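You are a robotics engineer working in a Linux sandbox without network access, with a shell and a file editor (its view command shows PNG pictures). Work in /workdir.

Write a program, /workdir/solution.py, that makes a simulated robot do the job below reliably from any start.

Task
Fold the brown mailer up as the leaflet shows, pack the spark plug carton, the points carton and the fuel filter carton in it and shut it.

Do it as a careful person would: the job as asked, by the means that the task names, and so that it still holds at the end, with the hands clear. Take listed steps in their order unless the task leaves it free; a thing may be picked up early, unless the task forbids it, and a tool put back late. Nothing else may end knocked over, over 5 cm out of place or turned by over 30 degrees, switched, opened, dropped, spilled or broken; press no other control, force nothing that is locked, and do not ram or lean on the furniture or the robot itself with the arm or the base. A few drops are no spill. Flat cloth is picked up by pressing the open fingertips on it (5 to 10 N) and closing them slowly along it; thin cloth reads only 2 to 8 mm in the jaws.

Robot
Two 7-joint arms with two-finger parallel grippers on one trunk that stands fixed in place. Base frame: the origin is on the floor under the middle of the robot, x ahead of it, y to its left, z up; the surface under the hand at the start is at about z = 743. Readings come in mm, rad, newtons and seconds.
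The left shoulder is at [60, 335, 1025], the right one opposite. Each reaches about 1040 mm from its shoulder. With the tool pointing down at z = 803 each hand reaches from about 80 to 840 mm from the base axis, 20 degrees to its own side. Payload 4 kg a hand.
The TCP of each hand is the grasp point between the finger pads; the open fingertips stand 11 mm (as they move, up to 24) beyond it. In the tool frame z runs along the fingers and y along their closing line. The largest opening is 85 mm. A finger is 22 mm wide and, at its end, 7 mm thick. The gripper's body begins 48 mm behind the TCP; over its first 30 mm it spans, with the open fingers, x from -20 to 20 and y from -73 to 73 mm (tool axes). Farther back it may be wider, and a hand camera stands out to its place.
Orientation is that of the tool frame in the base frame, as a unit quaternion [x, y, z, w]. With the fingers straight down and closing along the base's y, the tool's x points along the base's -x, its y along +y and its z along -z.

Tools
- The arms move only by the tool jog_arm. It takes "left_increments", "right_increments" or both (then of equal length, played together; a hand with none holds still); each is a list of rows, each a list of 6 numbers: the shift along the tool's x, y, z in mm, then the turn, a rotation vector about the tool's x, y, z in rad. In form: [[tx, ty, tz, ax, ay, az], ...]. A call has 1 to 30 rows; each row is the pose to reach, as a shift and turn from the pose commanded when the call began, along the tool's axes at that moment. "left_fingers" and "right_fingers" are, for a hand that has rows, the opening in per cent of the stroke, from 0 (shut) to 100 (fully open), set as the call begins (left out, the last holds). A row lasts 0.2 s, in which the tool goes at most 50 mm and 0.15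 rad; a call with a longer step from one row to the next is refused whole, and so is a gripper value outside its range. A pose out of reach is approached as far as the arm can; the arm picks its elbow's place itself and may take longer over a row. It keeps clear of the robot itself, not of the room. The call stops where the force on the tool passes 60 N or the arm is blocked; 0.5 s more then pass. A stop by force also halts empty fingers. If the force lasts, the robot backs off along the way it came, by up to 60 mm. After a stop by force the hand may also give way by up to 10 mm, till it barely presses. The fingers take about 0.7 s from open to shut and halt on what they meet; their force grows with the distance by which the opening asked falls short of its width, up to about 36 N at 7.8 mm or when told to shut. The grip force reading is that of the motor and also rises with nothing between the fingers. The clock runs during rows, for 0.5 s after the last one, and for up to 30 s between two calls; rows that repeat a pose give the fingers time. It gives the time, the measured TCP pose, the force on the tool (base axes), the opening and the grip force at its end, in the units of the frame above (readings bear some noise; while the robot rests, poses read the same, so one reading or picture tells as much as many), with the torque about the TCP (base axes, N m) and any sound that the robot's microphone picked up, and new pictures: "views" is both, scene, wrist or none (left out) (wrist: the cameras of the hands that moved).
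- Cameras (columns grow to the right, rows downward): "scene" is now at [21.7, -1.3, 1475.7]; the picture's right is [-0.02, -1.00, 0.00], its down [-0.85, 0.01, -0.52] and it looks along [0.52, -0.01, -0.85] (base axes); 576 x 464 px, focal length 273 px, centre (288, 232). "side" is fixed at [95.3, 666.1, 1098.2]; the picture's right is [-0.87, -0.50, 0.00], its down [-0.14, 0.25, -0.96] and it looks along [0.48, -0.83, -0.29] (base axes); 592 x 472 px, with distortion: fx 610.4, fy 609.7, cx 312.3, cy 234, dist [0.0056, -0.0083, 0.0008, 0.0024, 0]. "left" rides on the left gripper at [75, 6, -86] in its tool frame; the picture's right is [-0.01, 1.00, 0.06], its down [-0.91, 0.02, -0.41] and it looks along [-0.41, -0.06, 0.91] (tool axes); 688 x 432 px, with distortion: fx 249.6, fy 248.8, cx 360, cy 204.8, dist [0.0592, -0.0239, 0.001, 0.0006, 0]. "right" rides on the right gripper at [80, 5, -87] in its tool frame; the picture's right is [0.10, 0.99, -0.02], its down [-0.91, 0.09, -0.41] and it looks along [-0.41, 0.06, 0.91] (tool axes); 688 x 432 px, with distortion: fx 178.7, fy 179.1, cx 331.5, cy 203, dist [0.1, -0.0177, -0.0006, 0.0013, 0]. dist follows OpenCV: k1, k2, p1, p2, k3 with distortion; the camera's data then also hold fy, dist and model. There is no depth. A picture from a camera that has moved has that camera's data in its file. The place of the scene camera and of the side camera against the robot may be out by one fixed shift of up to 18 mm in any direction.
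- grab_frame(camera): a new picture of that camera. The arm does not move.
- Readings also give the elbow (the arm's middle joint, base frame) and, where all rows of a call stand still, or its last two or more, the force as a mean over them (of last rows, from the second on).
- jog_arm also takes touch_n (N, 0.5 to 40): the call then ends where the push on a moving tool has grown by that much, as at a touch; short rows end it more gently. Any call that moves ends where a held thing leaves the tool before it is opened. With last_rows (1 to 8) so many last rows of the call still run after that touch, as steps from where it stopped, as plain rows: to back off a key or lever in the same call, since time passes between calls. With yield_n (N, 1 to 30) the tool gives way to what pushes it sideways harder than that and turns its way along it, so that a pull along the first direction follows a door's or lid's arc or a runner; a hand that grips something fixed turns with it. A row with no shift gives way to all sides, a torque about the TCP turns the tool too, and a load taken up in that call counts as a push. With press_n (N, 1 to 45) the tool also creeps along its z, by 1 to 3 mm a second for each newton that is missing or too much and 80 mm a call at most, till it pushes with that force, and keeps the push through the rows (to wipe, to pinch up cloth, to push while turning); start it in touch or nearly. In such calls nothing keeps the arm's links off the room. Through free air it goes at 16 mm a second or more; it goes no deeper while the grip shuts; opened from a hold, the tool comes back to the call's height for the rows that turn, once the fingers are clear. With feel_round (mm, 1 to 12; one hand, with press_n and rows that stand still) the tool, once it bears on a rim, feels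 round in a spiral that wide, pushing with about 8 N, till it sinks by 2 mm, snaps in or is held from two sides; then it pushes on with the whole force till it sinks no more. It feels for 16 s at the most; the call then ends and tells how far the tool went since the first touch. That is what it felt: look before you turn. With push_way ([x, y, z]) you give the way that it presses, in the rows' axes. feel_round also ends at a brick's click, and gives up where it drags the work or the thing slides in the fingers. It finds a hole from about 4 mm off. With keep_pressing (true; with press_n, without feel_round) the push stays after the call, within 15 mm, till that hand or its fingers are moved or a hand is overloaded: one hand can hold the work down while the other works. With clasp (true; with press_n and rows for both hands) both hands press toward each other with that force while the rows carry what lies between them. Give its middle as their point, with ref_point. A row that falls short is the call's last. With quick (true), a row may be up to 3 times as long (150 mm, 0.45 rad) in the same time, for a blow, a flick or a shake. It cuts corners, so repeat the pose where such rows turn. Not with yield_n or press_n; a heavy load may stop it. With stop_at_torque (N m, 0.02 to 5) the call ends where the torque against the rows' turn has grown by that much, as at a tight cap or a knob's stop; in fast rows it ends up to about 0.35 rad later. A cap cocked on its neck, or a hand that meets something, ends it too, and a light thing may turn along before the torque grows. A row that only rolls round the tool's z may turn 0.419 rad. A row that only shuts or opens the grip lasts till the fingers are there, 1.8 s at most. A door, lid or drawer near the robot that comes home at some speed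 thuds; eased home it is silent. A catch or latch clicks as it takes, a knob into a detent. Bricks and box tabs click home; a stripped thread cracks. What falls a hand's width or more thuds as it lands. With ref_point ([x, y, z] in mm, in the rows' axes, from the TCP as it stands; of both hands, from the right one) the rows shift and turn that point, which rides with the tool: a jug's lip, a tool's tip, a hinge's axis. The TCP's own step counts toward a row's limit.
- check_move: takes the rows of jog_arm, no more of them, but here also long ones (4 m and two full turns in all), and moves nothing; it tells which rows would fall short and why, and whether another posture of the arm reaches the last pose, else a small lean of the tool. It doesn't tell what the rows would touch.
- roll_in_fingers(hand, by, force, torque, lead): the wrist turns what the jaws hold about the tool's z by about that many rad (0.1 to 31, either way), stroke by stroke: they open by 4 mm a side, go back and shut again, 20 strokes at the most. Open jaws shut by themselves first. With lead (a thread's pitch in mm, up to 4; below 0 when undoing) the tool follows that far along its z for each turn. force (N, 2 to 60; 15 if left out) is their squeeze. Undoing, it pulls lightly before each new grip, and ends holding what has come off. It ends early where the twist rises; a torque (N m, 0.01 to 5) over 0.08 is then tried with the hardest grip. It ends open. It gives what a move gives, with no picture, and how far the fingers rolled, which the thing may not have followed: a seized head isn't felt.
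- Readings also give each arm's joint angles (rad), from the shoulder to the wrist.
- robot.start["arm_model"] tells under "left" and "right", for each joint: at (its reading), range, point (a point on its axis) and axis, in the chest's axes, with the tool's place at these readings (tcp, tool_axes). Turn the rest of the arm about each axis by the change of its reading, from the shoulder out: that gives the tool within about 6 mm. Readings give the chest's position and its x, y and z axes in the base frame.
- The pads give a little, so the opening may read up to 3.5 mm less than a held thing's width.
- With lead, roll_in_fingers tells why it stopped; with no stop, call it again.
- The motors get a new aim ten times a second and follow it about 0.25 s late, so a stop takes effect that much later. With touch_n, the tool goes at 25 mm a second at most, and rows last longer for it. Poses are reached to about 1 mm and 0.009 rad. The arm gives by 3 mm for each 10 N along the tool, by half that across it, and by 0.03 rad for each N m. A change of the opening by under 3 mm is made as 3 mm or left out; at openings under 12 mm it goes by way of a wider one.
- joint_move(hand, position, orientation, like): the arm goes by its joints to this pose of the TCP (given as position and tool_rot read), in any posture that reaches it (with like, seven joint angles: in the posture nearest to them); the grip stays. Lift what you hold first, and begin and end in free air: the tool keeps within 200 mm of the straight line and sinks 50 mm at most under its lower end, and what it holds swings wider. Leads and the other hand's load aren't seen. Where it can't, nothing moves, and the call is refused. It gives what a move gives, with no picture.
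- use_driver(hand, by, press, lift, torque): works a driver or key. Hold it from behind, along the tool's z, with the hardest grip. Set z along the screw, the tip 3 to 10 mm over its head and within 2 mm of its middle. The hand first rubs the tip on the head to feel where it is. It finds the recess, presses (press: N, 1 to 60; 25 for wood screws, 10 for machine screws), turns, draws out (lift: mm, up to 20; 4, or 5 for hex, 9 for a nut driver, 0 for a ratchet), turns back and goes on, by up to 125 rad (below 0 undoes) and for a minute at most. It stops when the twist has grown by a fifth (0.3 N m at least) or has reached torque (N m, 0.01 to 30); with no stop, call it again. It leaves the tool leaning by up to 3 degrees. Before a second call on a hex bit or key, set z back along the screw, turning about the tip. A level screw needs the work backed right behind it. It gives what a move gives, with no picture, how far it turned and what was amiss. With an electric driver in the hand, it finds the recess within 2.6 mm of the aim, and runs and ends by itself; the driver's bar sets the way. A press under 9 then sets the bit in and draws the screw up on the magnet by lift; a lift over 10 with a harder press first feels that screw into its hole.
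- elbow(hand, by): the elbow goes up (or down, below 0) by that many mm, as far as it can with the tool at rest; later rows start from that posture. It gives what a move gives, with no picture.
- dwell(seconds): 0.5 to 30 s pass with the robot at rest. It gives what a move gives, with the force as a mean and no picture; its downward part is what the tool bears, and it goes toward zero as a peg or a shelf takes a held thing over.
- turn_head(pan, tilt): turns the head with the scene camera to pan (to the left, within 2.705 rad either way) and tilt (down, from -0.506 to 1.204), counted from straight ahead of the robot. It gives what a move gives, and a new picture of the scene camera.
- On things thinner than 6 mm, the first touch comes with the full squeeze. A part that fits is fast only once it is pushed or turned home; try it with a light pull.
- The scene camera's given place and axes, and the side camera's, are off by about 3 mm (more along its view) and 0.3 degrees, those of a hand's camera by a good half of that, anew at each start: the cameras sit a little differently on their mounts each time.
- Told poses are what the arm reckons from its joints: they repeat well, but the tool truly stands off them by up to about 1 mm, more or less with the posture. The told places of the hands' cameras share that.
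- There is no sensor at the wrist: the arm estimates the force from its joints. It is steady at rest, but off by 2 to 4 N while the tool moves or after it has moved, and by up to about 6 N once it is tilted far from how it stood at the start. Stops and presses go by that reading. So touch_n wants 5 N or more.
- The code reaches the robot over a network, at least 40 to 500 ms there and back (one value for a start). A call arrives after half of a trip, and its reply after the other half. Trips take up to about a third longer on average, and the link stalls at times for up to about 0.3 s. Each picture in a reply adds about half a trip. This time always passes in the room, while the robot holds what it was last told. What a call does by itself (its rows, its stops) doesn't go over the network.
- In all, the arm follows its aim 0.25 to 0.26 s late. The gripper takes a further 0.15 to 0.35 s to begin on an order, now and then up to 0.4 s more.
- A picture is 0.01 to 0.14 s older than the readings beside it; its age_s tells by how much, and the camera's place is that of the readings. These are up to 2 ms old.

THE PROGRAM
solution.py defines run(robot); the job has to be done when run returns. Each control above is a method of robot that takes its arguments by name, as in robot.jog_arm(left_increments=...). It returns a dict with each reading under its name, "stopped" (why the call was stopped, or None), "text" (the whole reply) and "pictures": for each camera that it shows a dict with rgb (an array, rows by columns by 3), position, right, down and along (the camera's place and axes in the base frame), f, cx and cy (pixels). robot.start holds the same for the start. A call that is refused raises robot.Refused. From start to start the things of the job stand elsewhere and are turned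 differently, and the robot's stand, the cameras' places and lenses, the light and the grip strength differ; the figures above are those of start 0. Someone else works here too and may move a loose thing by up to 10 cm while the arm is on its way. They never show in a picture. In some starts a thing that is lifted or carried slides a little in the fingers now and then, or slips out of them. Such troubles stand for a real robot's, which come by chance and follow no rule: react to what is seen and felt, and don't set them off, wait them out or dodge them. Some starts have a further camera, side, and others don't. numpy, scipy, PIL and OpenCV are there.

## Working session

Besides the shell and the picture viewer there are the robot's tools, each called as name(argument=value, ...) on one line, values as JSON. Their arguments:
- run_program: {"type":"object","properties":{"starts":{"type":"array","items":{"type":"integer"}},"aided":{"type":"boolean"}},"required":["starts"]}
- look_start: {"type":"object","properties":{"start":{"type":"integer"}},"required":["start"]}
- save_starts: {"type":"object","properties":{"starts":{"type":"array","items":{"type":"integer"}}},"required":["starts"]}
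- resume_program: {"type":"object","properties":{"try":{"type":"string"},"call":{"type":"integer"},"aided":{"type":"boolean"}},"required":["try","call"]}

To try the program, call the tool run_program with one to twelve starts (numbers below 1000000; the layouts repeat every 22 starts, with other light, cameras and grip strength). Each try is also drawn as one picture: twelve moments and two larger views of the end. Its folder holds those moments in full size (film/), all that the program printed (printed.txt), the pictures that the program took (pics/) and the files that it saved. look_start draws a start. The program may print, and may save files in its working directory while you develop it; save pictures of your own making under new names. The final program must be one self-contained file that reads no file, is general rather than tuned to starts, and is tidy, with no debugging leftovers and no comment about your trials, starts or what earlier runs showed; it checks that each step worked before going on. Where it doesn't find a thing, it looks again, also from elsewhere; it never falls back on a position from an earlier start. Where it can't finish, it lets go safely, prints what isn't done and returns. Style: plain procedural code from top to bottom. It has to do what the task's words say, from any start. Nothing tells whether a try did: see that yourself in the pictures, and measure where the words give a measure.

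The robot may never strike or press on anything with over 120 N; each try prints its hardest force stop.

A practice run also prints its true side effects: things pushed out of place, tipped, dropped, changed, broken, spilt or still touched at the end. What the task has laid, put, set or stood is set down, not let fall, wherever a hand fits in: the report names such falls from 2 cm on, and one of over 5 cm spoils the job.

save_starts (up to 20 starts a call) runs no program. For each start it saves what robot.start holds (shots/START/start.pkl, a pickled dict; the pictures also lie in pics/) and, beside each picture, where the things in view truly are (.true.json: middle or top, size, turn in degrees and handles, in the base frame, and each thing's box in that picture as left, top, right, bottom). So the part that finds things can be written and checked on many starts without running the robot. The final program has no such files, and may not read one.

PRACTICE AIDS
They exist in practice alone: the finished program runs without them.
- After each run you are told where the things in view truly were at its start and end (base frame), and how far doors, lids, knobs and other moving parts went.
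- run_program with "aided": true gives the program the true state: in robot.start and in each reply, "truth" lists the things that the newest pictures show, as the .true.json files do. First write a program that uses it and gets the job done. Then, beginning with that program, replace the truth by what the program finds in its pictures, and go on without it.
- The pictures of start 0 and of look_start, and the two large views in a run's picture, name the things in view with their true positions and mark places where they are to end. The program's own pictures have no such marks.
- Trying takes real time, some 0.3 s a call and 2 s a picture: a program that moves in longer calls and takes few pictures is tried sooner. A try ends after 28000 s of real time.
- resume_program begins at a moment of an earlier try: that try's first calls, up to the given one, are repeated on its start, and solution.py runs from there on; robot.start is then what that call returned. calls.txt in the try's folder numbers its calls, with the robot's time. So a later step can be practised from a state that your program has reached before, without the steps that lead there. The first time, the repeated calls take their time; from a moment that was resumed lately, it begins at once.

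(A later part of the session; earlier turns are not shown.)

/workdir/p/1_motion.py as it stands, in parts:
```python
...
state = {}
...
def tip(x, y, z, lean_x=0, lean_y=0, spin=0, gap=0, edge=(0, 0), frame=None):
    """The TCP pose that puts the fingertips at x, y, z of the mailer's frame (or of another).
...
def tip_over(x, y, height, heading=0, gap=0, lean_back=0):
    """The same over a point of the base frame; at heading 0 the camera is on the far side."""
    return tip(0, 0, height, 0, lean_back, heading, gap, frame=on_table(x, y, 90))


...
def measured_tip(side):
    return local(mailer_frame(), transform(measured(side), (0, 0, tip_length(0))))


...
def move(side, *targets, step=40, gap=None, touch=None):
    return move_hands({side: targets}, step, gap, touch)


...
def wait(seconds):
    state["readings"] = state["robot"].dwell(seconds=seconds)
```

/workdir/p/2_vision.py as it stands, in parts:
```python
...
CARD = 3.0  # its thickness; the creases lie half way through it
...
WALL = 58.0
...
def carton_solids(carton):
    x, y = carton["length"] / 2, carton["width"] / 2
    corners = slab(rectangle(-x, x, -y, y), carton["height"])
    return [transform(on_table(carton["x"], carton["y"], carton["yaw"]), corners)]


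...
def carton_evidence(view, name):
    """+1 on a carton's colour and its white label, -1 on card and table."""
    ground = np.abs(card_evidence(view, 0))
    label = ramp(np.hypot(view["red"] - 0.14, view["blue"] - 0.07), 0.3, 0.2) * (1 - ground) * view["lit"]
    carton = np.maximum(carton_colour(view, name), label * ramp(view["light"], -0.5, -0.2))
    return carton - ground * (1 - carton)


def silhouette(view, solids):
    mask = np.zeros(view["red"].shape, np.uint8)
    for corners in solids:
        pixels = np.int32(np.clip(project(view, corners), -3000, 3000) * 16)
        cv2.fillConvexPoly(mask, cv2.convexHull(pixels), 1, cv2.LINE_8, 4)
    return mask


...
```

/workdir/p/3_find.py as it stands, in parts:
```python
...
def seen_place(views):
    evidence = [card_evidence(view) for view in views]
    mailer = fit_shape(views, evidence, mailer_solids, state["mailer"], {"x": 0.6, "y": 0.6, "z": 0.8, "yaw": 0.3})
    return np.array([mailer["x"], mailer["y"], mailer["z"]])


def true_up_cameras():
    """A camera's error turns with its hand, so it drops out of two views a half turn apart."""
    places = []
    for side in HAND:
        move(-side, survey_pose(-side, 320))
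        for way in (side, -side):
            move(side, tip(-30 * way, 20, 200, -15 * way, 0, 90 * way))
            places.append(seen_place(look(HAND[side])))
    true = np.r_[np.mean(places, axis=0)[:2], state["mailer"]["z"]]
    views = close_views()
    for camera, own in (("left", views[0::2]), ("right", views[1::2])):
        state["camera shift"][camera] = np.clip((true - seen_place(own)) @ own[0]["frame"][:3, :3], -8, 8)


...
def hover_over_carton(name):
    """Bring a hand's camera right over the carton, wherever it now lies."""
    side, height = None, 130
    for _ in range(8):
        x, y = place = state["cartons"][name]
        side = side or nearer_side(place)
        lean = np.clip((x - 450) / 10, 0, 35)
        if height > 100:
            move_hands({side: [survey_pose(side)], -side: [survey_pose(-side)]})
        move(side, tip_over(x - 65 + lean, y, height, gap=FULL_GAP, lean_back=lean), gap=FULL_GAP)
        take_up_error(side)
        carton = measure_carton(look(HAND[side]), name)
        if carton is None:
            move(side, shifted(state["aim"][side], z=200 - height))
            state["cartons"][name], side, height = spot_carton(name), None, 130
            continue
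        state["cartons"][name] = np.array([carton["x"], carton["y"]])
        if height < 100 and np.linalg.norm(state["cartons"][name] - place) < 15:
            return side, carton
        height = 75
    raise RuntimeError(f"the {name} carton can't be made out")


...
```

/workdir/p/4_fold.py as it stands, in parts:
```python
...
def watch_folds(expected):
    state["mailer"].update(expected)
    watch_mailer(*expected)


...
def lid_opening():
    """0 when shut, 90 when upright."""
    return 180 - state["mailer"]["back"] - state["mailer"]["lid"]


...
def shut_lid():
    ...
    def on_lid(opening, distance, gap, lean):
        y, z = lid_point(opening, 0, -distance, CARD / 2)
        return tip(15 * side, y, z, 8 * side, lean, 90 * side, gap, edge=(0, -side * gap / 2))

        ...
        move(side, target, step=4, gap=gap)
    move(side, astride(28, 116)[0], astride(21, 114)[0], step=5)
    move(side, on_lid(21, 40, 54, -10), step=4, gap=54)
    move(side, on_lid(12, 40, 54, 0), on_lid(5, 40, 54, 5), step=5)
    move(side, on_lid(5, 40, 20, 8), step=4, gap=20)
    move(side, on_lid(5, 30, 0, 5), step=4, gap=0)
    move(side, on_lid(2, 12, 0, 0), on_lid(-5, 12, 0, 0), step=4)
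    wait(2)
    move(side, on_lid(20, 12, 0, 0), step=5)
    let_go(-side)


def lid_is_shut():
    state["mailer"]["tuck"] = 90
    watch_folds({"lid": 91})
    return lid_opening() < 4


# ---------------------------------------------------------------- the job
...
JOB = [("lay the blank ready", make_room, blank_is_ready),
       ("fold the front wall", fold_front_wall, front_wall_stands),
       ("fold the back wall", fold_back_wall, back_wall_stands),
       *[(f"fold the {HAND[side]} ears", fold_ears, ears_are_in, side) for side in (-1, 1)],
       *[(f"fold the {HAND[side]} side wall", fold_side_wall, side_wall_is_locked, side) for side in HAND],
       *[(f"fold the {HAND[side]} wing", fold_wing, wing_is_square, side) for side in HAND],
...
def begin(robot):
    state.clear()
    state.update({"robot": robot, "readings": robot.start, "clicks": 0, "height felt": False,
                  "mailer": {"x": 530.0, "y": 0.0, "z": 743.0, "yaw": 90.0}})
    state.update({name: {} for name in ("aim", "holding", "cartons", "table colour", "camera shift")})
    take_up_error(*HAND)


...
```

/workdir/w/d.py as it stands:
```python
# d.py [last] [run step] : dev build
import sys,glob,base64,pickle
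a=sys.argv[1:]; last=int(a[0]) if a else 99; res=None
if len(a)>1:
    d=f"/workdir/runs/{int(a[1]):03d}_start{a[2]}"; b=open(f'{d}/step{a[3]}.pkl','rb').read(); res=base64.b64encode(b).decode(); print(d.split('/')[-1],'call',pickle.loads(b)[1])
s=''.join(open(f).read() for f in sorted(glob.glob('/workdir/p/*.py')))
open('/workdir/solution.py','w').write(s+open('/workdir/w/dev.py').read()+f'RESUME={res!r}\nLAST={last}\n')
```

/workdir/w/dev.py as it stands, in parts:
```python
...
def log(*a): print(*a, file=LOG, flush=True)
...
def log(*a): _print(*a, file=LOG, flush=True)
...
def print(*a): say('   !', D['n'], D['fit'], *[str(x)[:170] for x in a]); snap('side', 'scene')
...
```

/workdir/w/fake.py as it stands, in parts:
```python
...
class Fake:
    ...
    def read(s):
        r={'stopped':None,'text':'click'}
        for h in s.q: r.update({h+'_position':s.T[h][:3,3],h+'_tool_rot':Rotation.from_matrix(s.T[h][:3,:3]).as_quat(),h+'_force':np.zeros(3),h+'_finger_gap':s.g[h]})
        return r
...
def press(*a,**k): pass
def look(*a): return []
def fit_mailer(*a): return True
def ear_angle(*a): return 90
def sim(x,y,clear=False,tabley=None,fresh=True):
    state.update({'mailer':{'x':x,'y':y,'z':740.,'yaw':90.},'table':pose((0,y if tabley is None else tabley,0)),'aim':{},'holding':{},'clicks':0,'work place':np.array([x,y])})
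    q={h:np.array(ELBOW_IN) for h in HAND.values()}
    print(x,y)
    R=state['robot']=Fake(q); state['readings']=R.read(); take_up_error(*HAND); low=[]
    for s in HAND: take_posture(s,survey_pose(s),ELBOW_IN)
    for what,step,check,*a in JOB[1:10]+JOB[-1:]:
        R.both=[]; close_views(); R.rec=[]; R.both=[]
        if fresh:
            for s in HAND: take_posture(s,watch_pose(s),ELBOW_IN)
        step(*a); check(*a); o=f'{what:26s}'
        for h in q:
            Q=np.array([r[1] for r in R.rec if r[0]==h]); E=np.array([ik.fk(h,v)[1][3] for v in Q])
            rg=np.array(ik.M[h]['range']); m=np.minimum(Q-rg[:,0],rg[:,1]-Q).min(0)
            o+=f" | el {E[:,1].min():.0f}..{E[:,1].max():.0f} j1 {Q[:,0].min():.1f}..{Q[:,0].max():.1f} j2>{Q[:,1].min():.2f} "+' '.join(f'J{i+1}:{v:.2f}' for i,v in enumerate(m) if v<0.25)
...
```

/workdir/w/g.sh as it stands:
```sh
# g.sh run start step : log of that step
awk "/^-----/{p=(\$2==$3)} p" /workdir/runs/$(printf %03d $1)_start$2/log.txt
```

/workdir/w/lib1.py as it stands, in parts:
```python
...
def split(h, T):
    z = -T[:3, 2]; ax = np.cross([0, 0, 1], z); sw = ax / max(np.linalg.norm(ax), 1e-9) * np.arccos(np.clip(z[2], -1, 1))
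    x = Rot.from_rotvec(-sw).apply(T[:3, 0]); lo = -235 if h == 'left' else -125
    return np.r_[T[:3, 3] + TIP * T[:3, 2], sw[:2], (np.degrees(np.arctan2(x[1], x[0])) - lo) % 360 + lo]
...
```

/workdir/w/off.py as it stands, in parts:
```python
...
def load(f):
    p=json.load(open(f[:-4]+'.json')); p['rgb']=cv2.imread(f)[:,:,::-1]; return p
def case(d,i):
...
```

View /workdir/w/a.png

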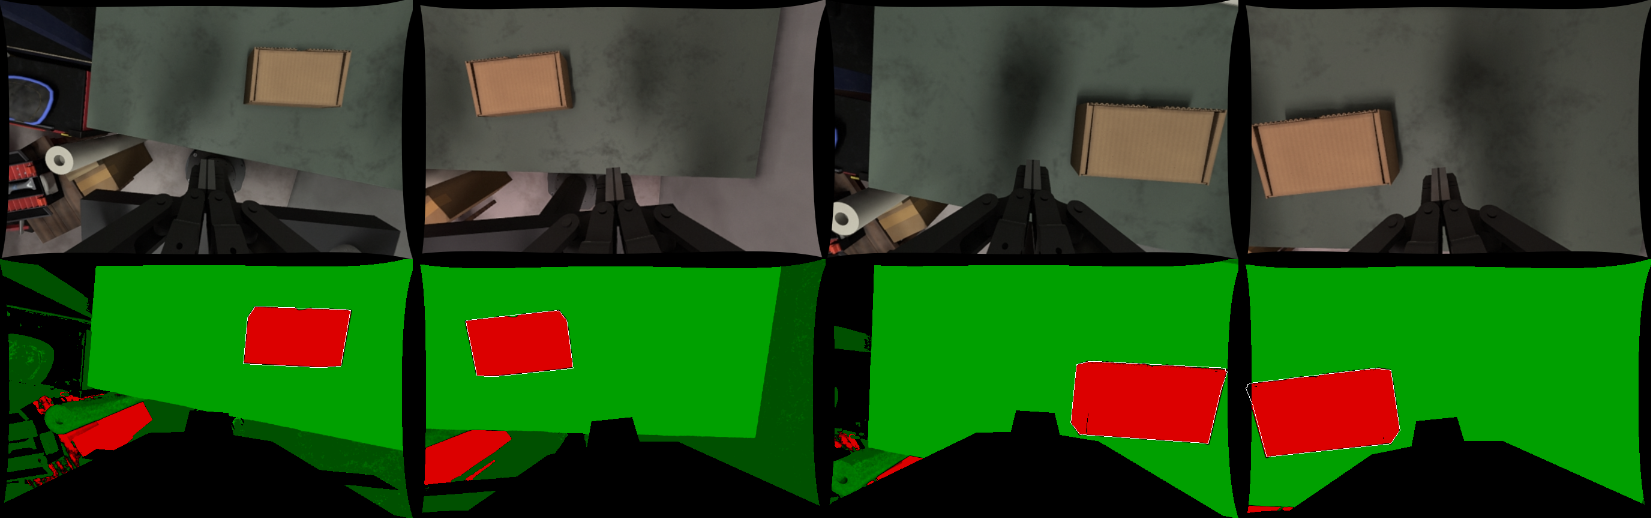

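```bash
cd /workdir && cat > w/moved.py <<'E'
import re,glob,sys,numpy as np
for d in sorted(glob.glob('/workdir/runs/*'))[-int(sys.argv[1]):]:
    last={}
    for l in open(d+'/log.txt'):
        if not l[0].isdigit(): continue
        for k,v in re.findall(r' ([a-z]?)\[([-\d,]+)\]',l):
            v=np.array(v.split(','),float)
            if k in last:
                dist=np.linalg.norm((v-last[k])[:3]); turn=abs((v[3]-last[k][3]+180)%360-180)
                held=re.search(r'g\d+/(\d\d|[89])',l)
                if (dist>8 or turn>5) and not (k and held) and not (not k and 'slide_str' in l): print(d[-11:],k or 'M',last[k].astype(int),l.strip()[:130])
            last[k]=v
E
python w/moved.py 16
```

```text
/061_start5 M [525   6 737  90   0] 356 pack_cart:1185 r(-55,4,96) F(-1,0,-2) g26/18  [525,20,737,87,0] s[521,-50,836,0,12]
063_start15 s [ 434 -289  759  -35    0] 42 hover_ove:672 s[432,-324,759,-37,0]
063_start15 s [ 432 -324  759  -37    0] 43 hover_ove:670 r(335,169,63) F(0,-1,1) g85/0  s[430,-346,759,-36,0]
063_start15 M [529  84 748  93   0] 456 pack_cart:1205 r(-55,3,17) F(1,0,-1) g26/9 stopped in row 21 (right hand): TOUCH [522,80,748,88,0] s[515,29,770,1,13]
063_start15 s [515  29 770   1  13] 457 pack_cart:1207 r(-55,3,18) F(1,1,0) g36/0  s[514,27,762,2,0]
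/063_start3 f [ 443 -382  748  142    0] 479 pick_cart:718 r(-404,92,25) F(1,1,0) g85/0  f[450,-350,748,140,0]
/063_start3 f [ 450 -350  748  140    0] 480 pick_cart:720 r(-403,93,0) F(1,1,2) g85/0  f[460,-306,748,139,0]
```

```bash
cd /workdir && sh w/g.sh 63 15 0 | grep -A14 -E '^(39) ' | cut -c1-150;  sh w/g.sh 63 15 10 | cut -c1-150 | head -22; sh w/g.sh 63 3 12 | cut -c1-150 | head -28
```

```text
39 hover_ove:670 r(288,114,116) F(0,-2,1) g85/0  
   carton spark plug err(1.5,0.0,-0.5) size 91.2,28.2 / [94.0, 27.0, 27.0]
41 hover_ove:670 r(288,136,62) F(1,-1,0) g85/0  s[434,-289,759,-35,0]
42 hover_ove:672 s[432,-324,759,-37,0]
   carton spark plug err(1.5,-0.5,0.0) size 94.4,27.4 / [94.0, 27.0, 27.0]
43 hover_ove:670 r(335,169,63) F(0,-1,1) g85/0  s[430,-346,759,-36,0]
   carton spark plug err(1.0,-1.0,-0.2) size 94.0,26.2 / [94.0, 27.0, 27.0]
45 hover_ove:670 r(353,182,62) F(-1,-1,1) g85/0  l[826,156,879,-82,0]
   carton spark plug err(8.5,-5.5,0.0) size 109.2,27.8 / [94.0, 27.0, 27.0]
47 pick_cart:718 r(310,240,34) F(0,-1,0) g48/0  
48 pick_cart:720 r(311,239,9) F(1,-2,0) g48/0  
49 pick_cart:722 r(311,239,9) F(1,-1,1) g26/2  
50 pick_cart:722 r(311,239,9) F(1,0,1) g26/11  
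51 pick_cart:725 r(311,239,21) F(1,-2,-1) g26/12  s[430,-346,771,-36,0]
52 park_cart:802 r(307,238,20) F(1,-1,-1) g26/11  s[431,-342,771,-36,0]
----- 10 pack the spark plug carton
441 hover_ove:669 l(230,-42,230) F(1,1,0) r(-270,-16,230) F(2,0,0)  
442 hover_ove:670 r(-422,177,117) F(2,1,0) g85/0  
   carton spark plug err(2.0,-1.5,-0.2) size 89.6,28.2 / [94.0, 27.0, 27.0]
444 hover_ove:670 r(-421,182,62) F(1,1,0) g85/0  
   carton spark plug err(11.0,-8.5,0.0) size 123.6,28.2 / [94.0, 27.0, 27.0]
446 pick_cart:718 r(-430,107,35) F(1,0,0) g48/0  
447 pick_cart:720 r(-432,107,8) F(1,0,1) g48/0  
448 pick_cart:722 r(-430,107,8) F(1,0,1) g26/2  
449 pick_cart:722 r(-430,107,8) F(1,1,1) g26/9  
450 pick_cart:725 r(-432,107,20) F(1,1,-1) g26/9  s[431,-344,771,-36,0]
451 pack_cart:1197 r(-431,108,109) F(1,1,-1) g26/9  s[430,-343,860,-36,0]
452 pack_cart:1198 l(180,10,161) F(2,3,-1) r(-199,-20,109) F(1,1,0) g26/9  s[544,-115,861,3,0]
   fit m0.01 err(-0.5,-1.0,-0.4,-0.4) front=89/90 back=89/90 lid=-38/-39
455 pack_cart:1202 r(-55,4,94) F(1,-1,-1) g26/9  s[514,28,845,2,12]
456 pack_cart:1205 r(-55,3,17) F(1,0,-1) g26/9 stopped in row 21 (right hand): TOUCH [522,80,748,88,0] s[515,29,770,1,13]
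457 pack_cart:1207 r(-55,3,18) F(1,1,0) g36/0  s[514,27,762,2,0]
458 pack_cart:1208 r(-198,-21,110) F(2,0,0) g36/0  
459 close_vie:552 l(231,-40,230) F(1,2,0) r(-269,-19,231) F(1,1,-1)  
460 go:483 l(231,-40,230) F(1,3,0) r(-269,-19,231) F(1,1,-1)  
461 go:483 l(231,-40,230) F(1,3,0) r(-269,-18,230) F(2,0,0)  
462 close_vie:556 l(191,139,270) F(0,2,0) EL404 r(-190,140,270) F(2,-1,0)  
----- 12 pack the fuel filter carton
474 hover_ove:669 l(248,-35,230) F(0,0,-1) r(-252,-27,229) F(-1,1,0)  
475 hover_ove:670 r(-403,157,116) F(0,1,2) g85/0  
   carton fuel filter err(0.5,-3.0,0.5) size 73.2,39.2 / [75.0, 37.0, 26.0]
477 hover_ove:670 r(-405,155,62) F(2,0,0) g85/0  
   carton fuel filter err(-0.5,-2.0,-0.2) size 75.2,38.8 / [75.0, 37.0, 26.0]
479 pick_cart:718 r(-404,92,25) F(1,1,0) g85/0  f[450,-350,748,140,0]
480 pick_cart:720 r(-403,93,0) F(1,1,2) g85/0  f[460,-306,748,139,0]
481 pick_cart:722 r(-403,93,0) F(2,2,0) g72/0  
482 pick_cart:722 r(-403,93,0) F(2,2,0) g68/0  
483 pick_cart:722 r(-403,93,0) F(2,2,0) g64/0  
484 pick_cart:725 r(-403,93,12) F(2,2,2) g64/0  
485 pick_cart:728 r(-403,93,12) F(2,2,2) g85/0  
486 pick_cart:729 r(-404,93,120) F(2,2,0) g85/0  
487 hover_ove:669 l(248,-35,230) F(1,-1,0) r(-253,-27,231) F(-1,1,1) g85/0  
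488 hover_ove:670 r(-403,158,117) F(1,2,0) g85/0  
   carton fuel filter err(0.0,-1.0,-0.2) size 77.6,38.0 / [75.0, 37.0, 26.0]
490 hover_ove:670 r(-326,138,62) F(2,1,2) g85/0  
   carton fuel filter err(-1.0,-2.0,0.0) size 75.6,38.8 / [75.0, 37.0, 26.0]
492 pick_cart:718 r(-328,74,25) F(1,3,1) g85/0  
493 pick_cart:720 r(-329,75,-1) F(2,1,1) g85/0  
494 pick_cart:722 r(-329,75,0) F(2,1,4) g74/4 stopped in row 3 (right hand): LEFT 
495 pick_cart:722 r(-329,75,0) F(2,1,2) g74/6  
496 pick_cart:722 r(-328,74,0) F(1,1,6) g74/19  
497 pick_cart:725 r(-329,75,11) F(1,2,0) g74/19  f[461,-307,759,139,0]
498 pack_cart:1197 r(-329,75,100) F(2,1,0) g74/19  f[461,-307,848,139,0]
499 pack_cart:1198 l(180,10,160) F(0,0,-1) r(-201,-19,101) F(1,2,1) g74/19  f[554,-180,849,91,0]
   fit m0.01 err(-1.0,-1.5,-0.5,-0.6) front=90/90 back=90/89 lid=-41/-40
```

```bash
cd /workdir; cat > w/cart.py <<'E'
exec(open('/workdir/w/off.py').read().split("if __name__")[0])
def ccase(d,i):
    n,before,name,after,T,devs=pickle.load(open(d+'/fits.pkl','rb'))[i]
    return case(d,i)[0],name,T[name+' carton']
def cshow(V,name,c):
    rows=[]
    for v in V:
        e=carton_evidence(v,name); a=v['bgr'].copy(); b=np.dstack([e*0,np.clip(-e,0,1)*160,np.clip(e,0,1)*220]).astype(np.uint8)
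        s=silhouette(v,carton_solids(c)); k,_=cv2.findContours(s,cv2.RETR_LIST,cv2.CHAIN_APPROX_NONE); cv2.drawContours(b,k,-1,(255,255,255),1)
        y,x=np.argwhere(s).mean(0).astype(int); y=np.clip(y,100,332); x=np.clip(x,120,568)
        rows.append(np.vstack([a[y-100:y+100,x-120:x+120],b[y-100:y+100,x-120:x+120]]))
    return np.hstack(rows)
def index(d,n): return [i for i,f in enumerate(pickle.load(open(d+'/fits.pkl','rb'))) if f[0]==n and isinstance(f[2],str)][0]
if __name__=='__main__': exec(sys.argv[1])
E
python w/cart.py "
d='runs/063_start15'; R=[]
for n in (44,46,443,445,467):
    V,name,t=ccase(d,index(d,n)); c=measure_carton(V,name); R.append(cshow(V,name,c))
cv2.imwrite('w/a.png',np.hstack(R))
"
```

```text
(no output)
```

View /workdir/w/a.png

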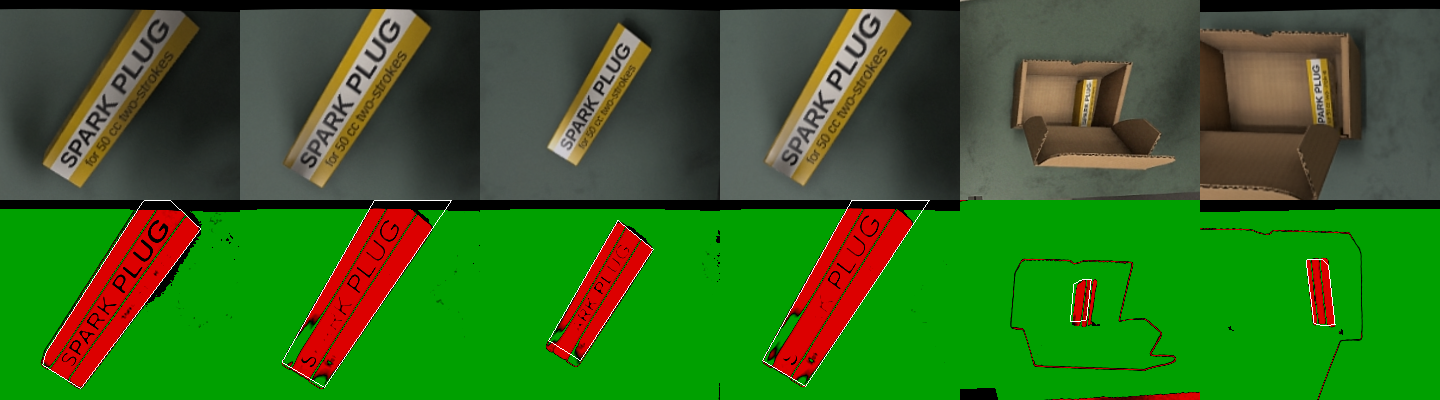

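```bash
cd /workdir && python - <<'E'
import sys; sys.path.insert(0,'/workdir/w'); from ed import *
sub('3','tip_over(x - 65 + lean, y, height','tip_over(x - 30, y, height')
sub('3','tip(-30 * way, 20, 200, -15 * way, 0, 90 * way)','tip(50 * side - 30 * way, 50, 190, -15 * way, 0, 90 * way)')
sub('4','''    wait(2)
    move(side, on_lid(20''','''    wait(2)
    state["lid down"] = measured_tip(side)[2] < WALL + CARD
    move(side, on_lid(20''')
fn('lid_is_shut','''
def lid_is_shut():
    """The views tell only to some degrees whether it has sprung open again."""
    watch_folds({"lid": 91, "tuck": 90})
    return state["lid down"] and lid_opening() < 9 and state["mailer"]["tuck"] > 72
''')
sub('4','"height felt": False,','"height felt": False, "lid down": False,')
sub('/workdir/w/fake.py','for what,step,check,*a in JOB[1:10]+JOB[-1:]:','for what,step,check,*a in ([("true",true_up_cameras,lambda:0)]+JOB[1:10]+JOB[-1:])[:n]:')
sub('/workdir/w/fake.py','tabley=None,fresh=True):',"tabley=None,fresh=False,n=99):\n    state['camera shift']={}")
sub('/workdir/w/fake.py','def look(*a): return []',"def look(*a): return [{'frame':np.eye(4)} for _ in a]\ndef seen_place(v): return np.zeros(3)")
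E
python w/fake.py "sim(565,70,False,86,n=1); sim(530,-90,False,-123,n=1); sim(515,0,False,0,n=1)"; grep -h 'shut_lid.*r(.*l(\|shut_lid.*l(.*r(' runs/06[23]*/log.txt | cut -c1-90; python w/d.py
```

```text
565 70
true                       | el 6..355 j1 0.5..1.3 j2>-0.07  | el -239..5 j1 0.8..1.6 j2>0.20 J6:0.23 arms/neck [256 160]
530 -90
true                       | el -14..255 j1 0.8..1.8 j2>0.16 J6:0.25 | el -407..-8 j1 0.5..1.3 j2>-0.20  arms/neck [248 156]
515 0
true                       | el -16..395 j1 0.8..1.7 j2>-0.17  | el -395..17 j1 0.8..1.7 j2>-0.17  arms/neck [258 134]
487 shut_lid:1242 l(103,-11,58) F(1,1,30) r(-15,-43,58) F(-3,3,10)  
476 shut_lid:1242 l(104,-10,58) F(1,-1,30) r(-15,-40,59) F(0,2,12)  
487 shut_lid:1242 l(103,-10,58) F(1,-1,30) r(-14,-41,58) F(-1,2,9)  
437 shut_lid:1242 l(104,-11,57) F(2,0,32) r(-16,-42,58) F(-1,2,9)  
492 shut_lid:1242 l(103,-11,58) F(1,1,32) r(-15,-43,58) F(0,2,11)  
505 shut_lid:1261 l(15,-41,58) F(1,0,8) r(-103,-11,57) F(-1,1,30)  
502 shut_lid:1261 l(103,-10,59) F(0,-2,30) r(-15,-41,58) F(-1,3,12)  
499 shut_lid:1261 l(15,-43,58) F(3,1,14) r(-103,-10,58) F(0,-1,30)  
540 shut_lid:1261 l(103,-10,58) F(0,-1,32) r(-15,-42,57) F(0,2,9)  
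534 shut_lid:1261 l(103,-11,58) F(1,2,32) r(-15,-40,58) F(-1,5,11)  
520 shut_lid:1261 l(14,-40,58) F(1,2,13) r(-103,-11,58) F(-1,1,31)  
552 shut_lid:1261 l(14,-42,58) F(2,1,10) r(-103,-11,58) F(0,1,30)  
586 shut_lid:1261 l(14,-40,58) F(1,3,9) r(-104,-11,58) F(0,1,33)  
```

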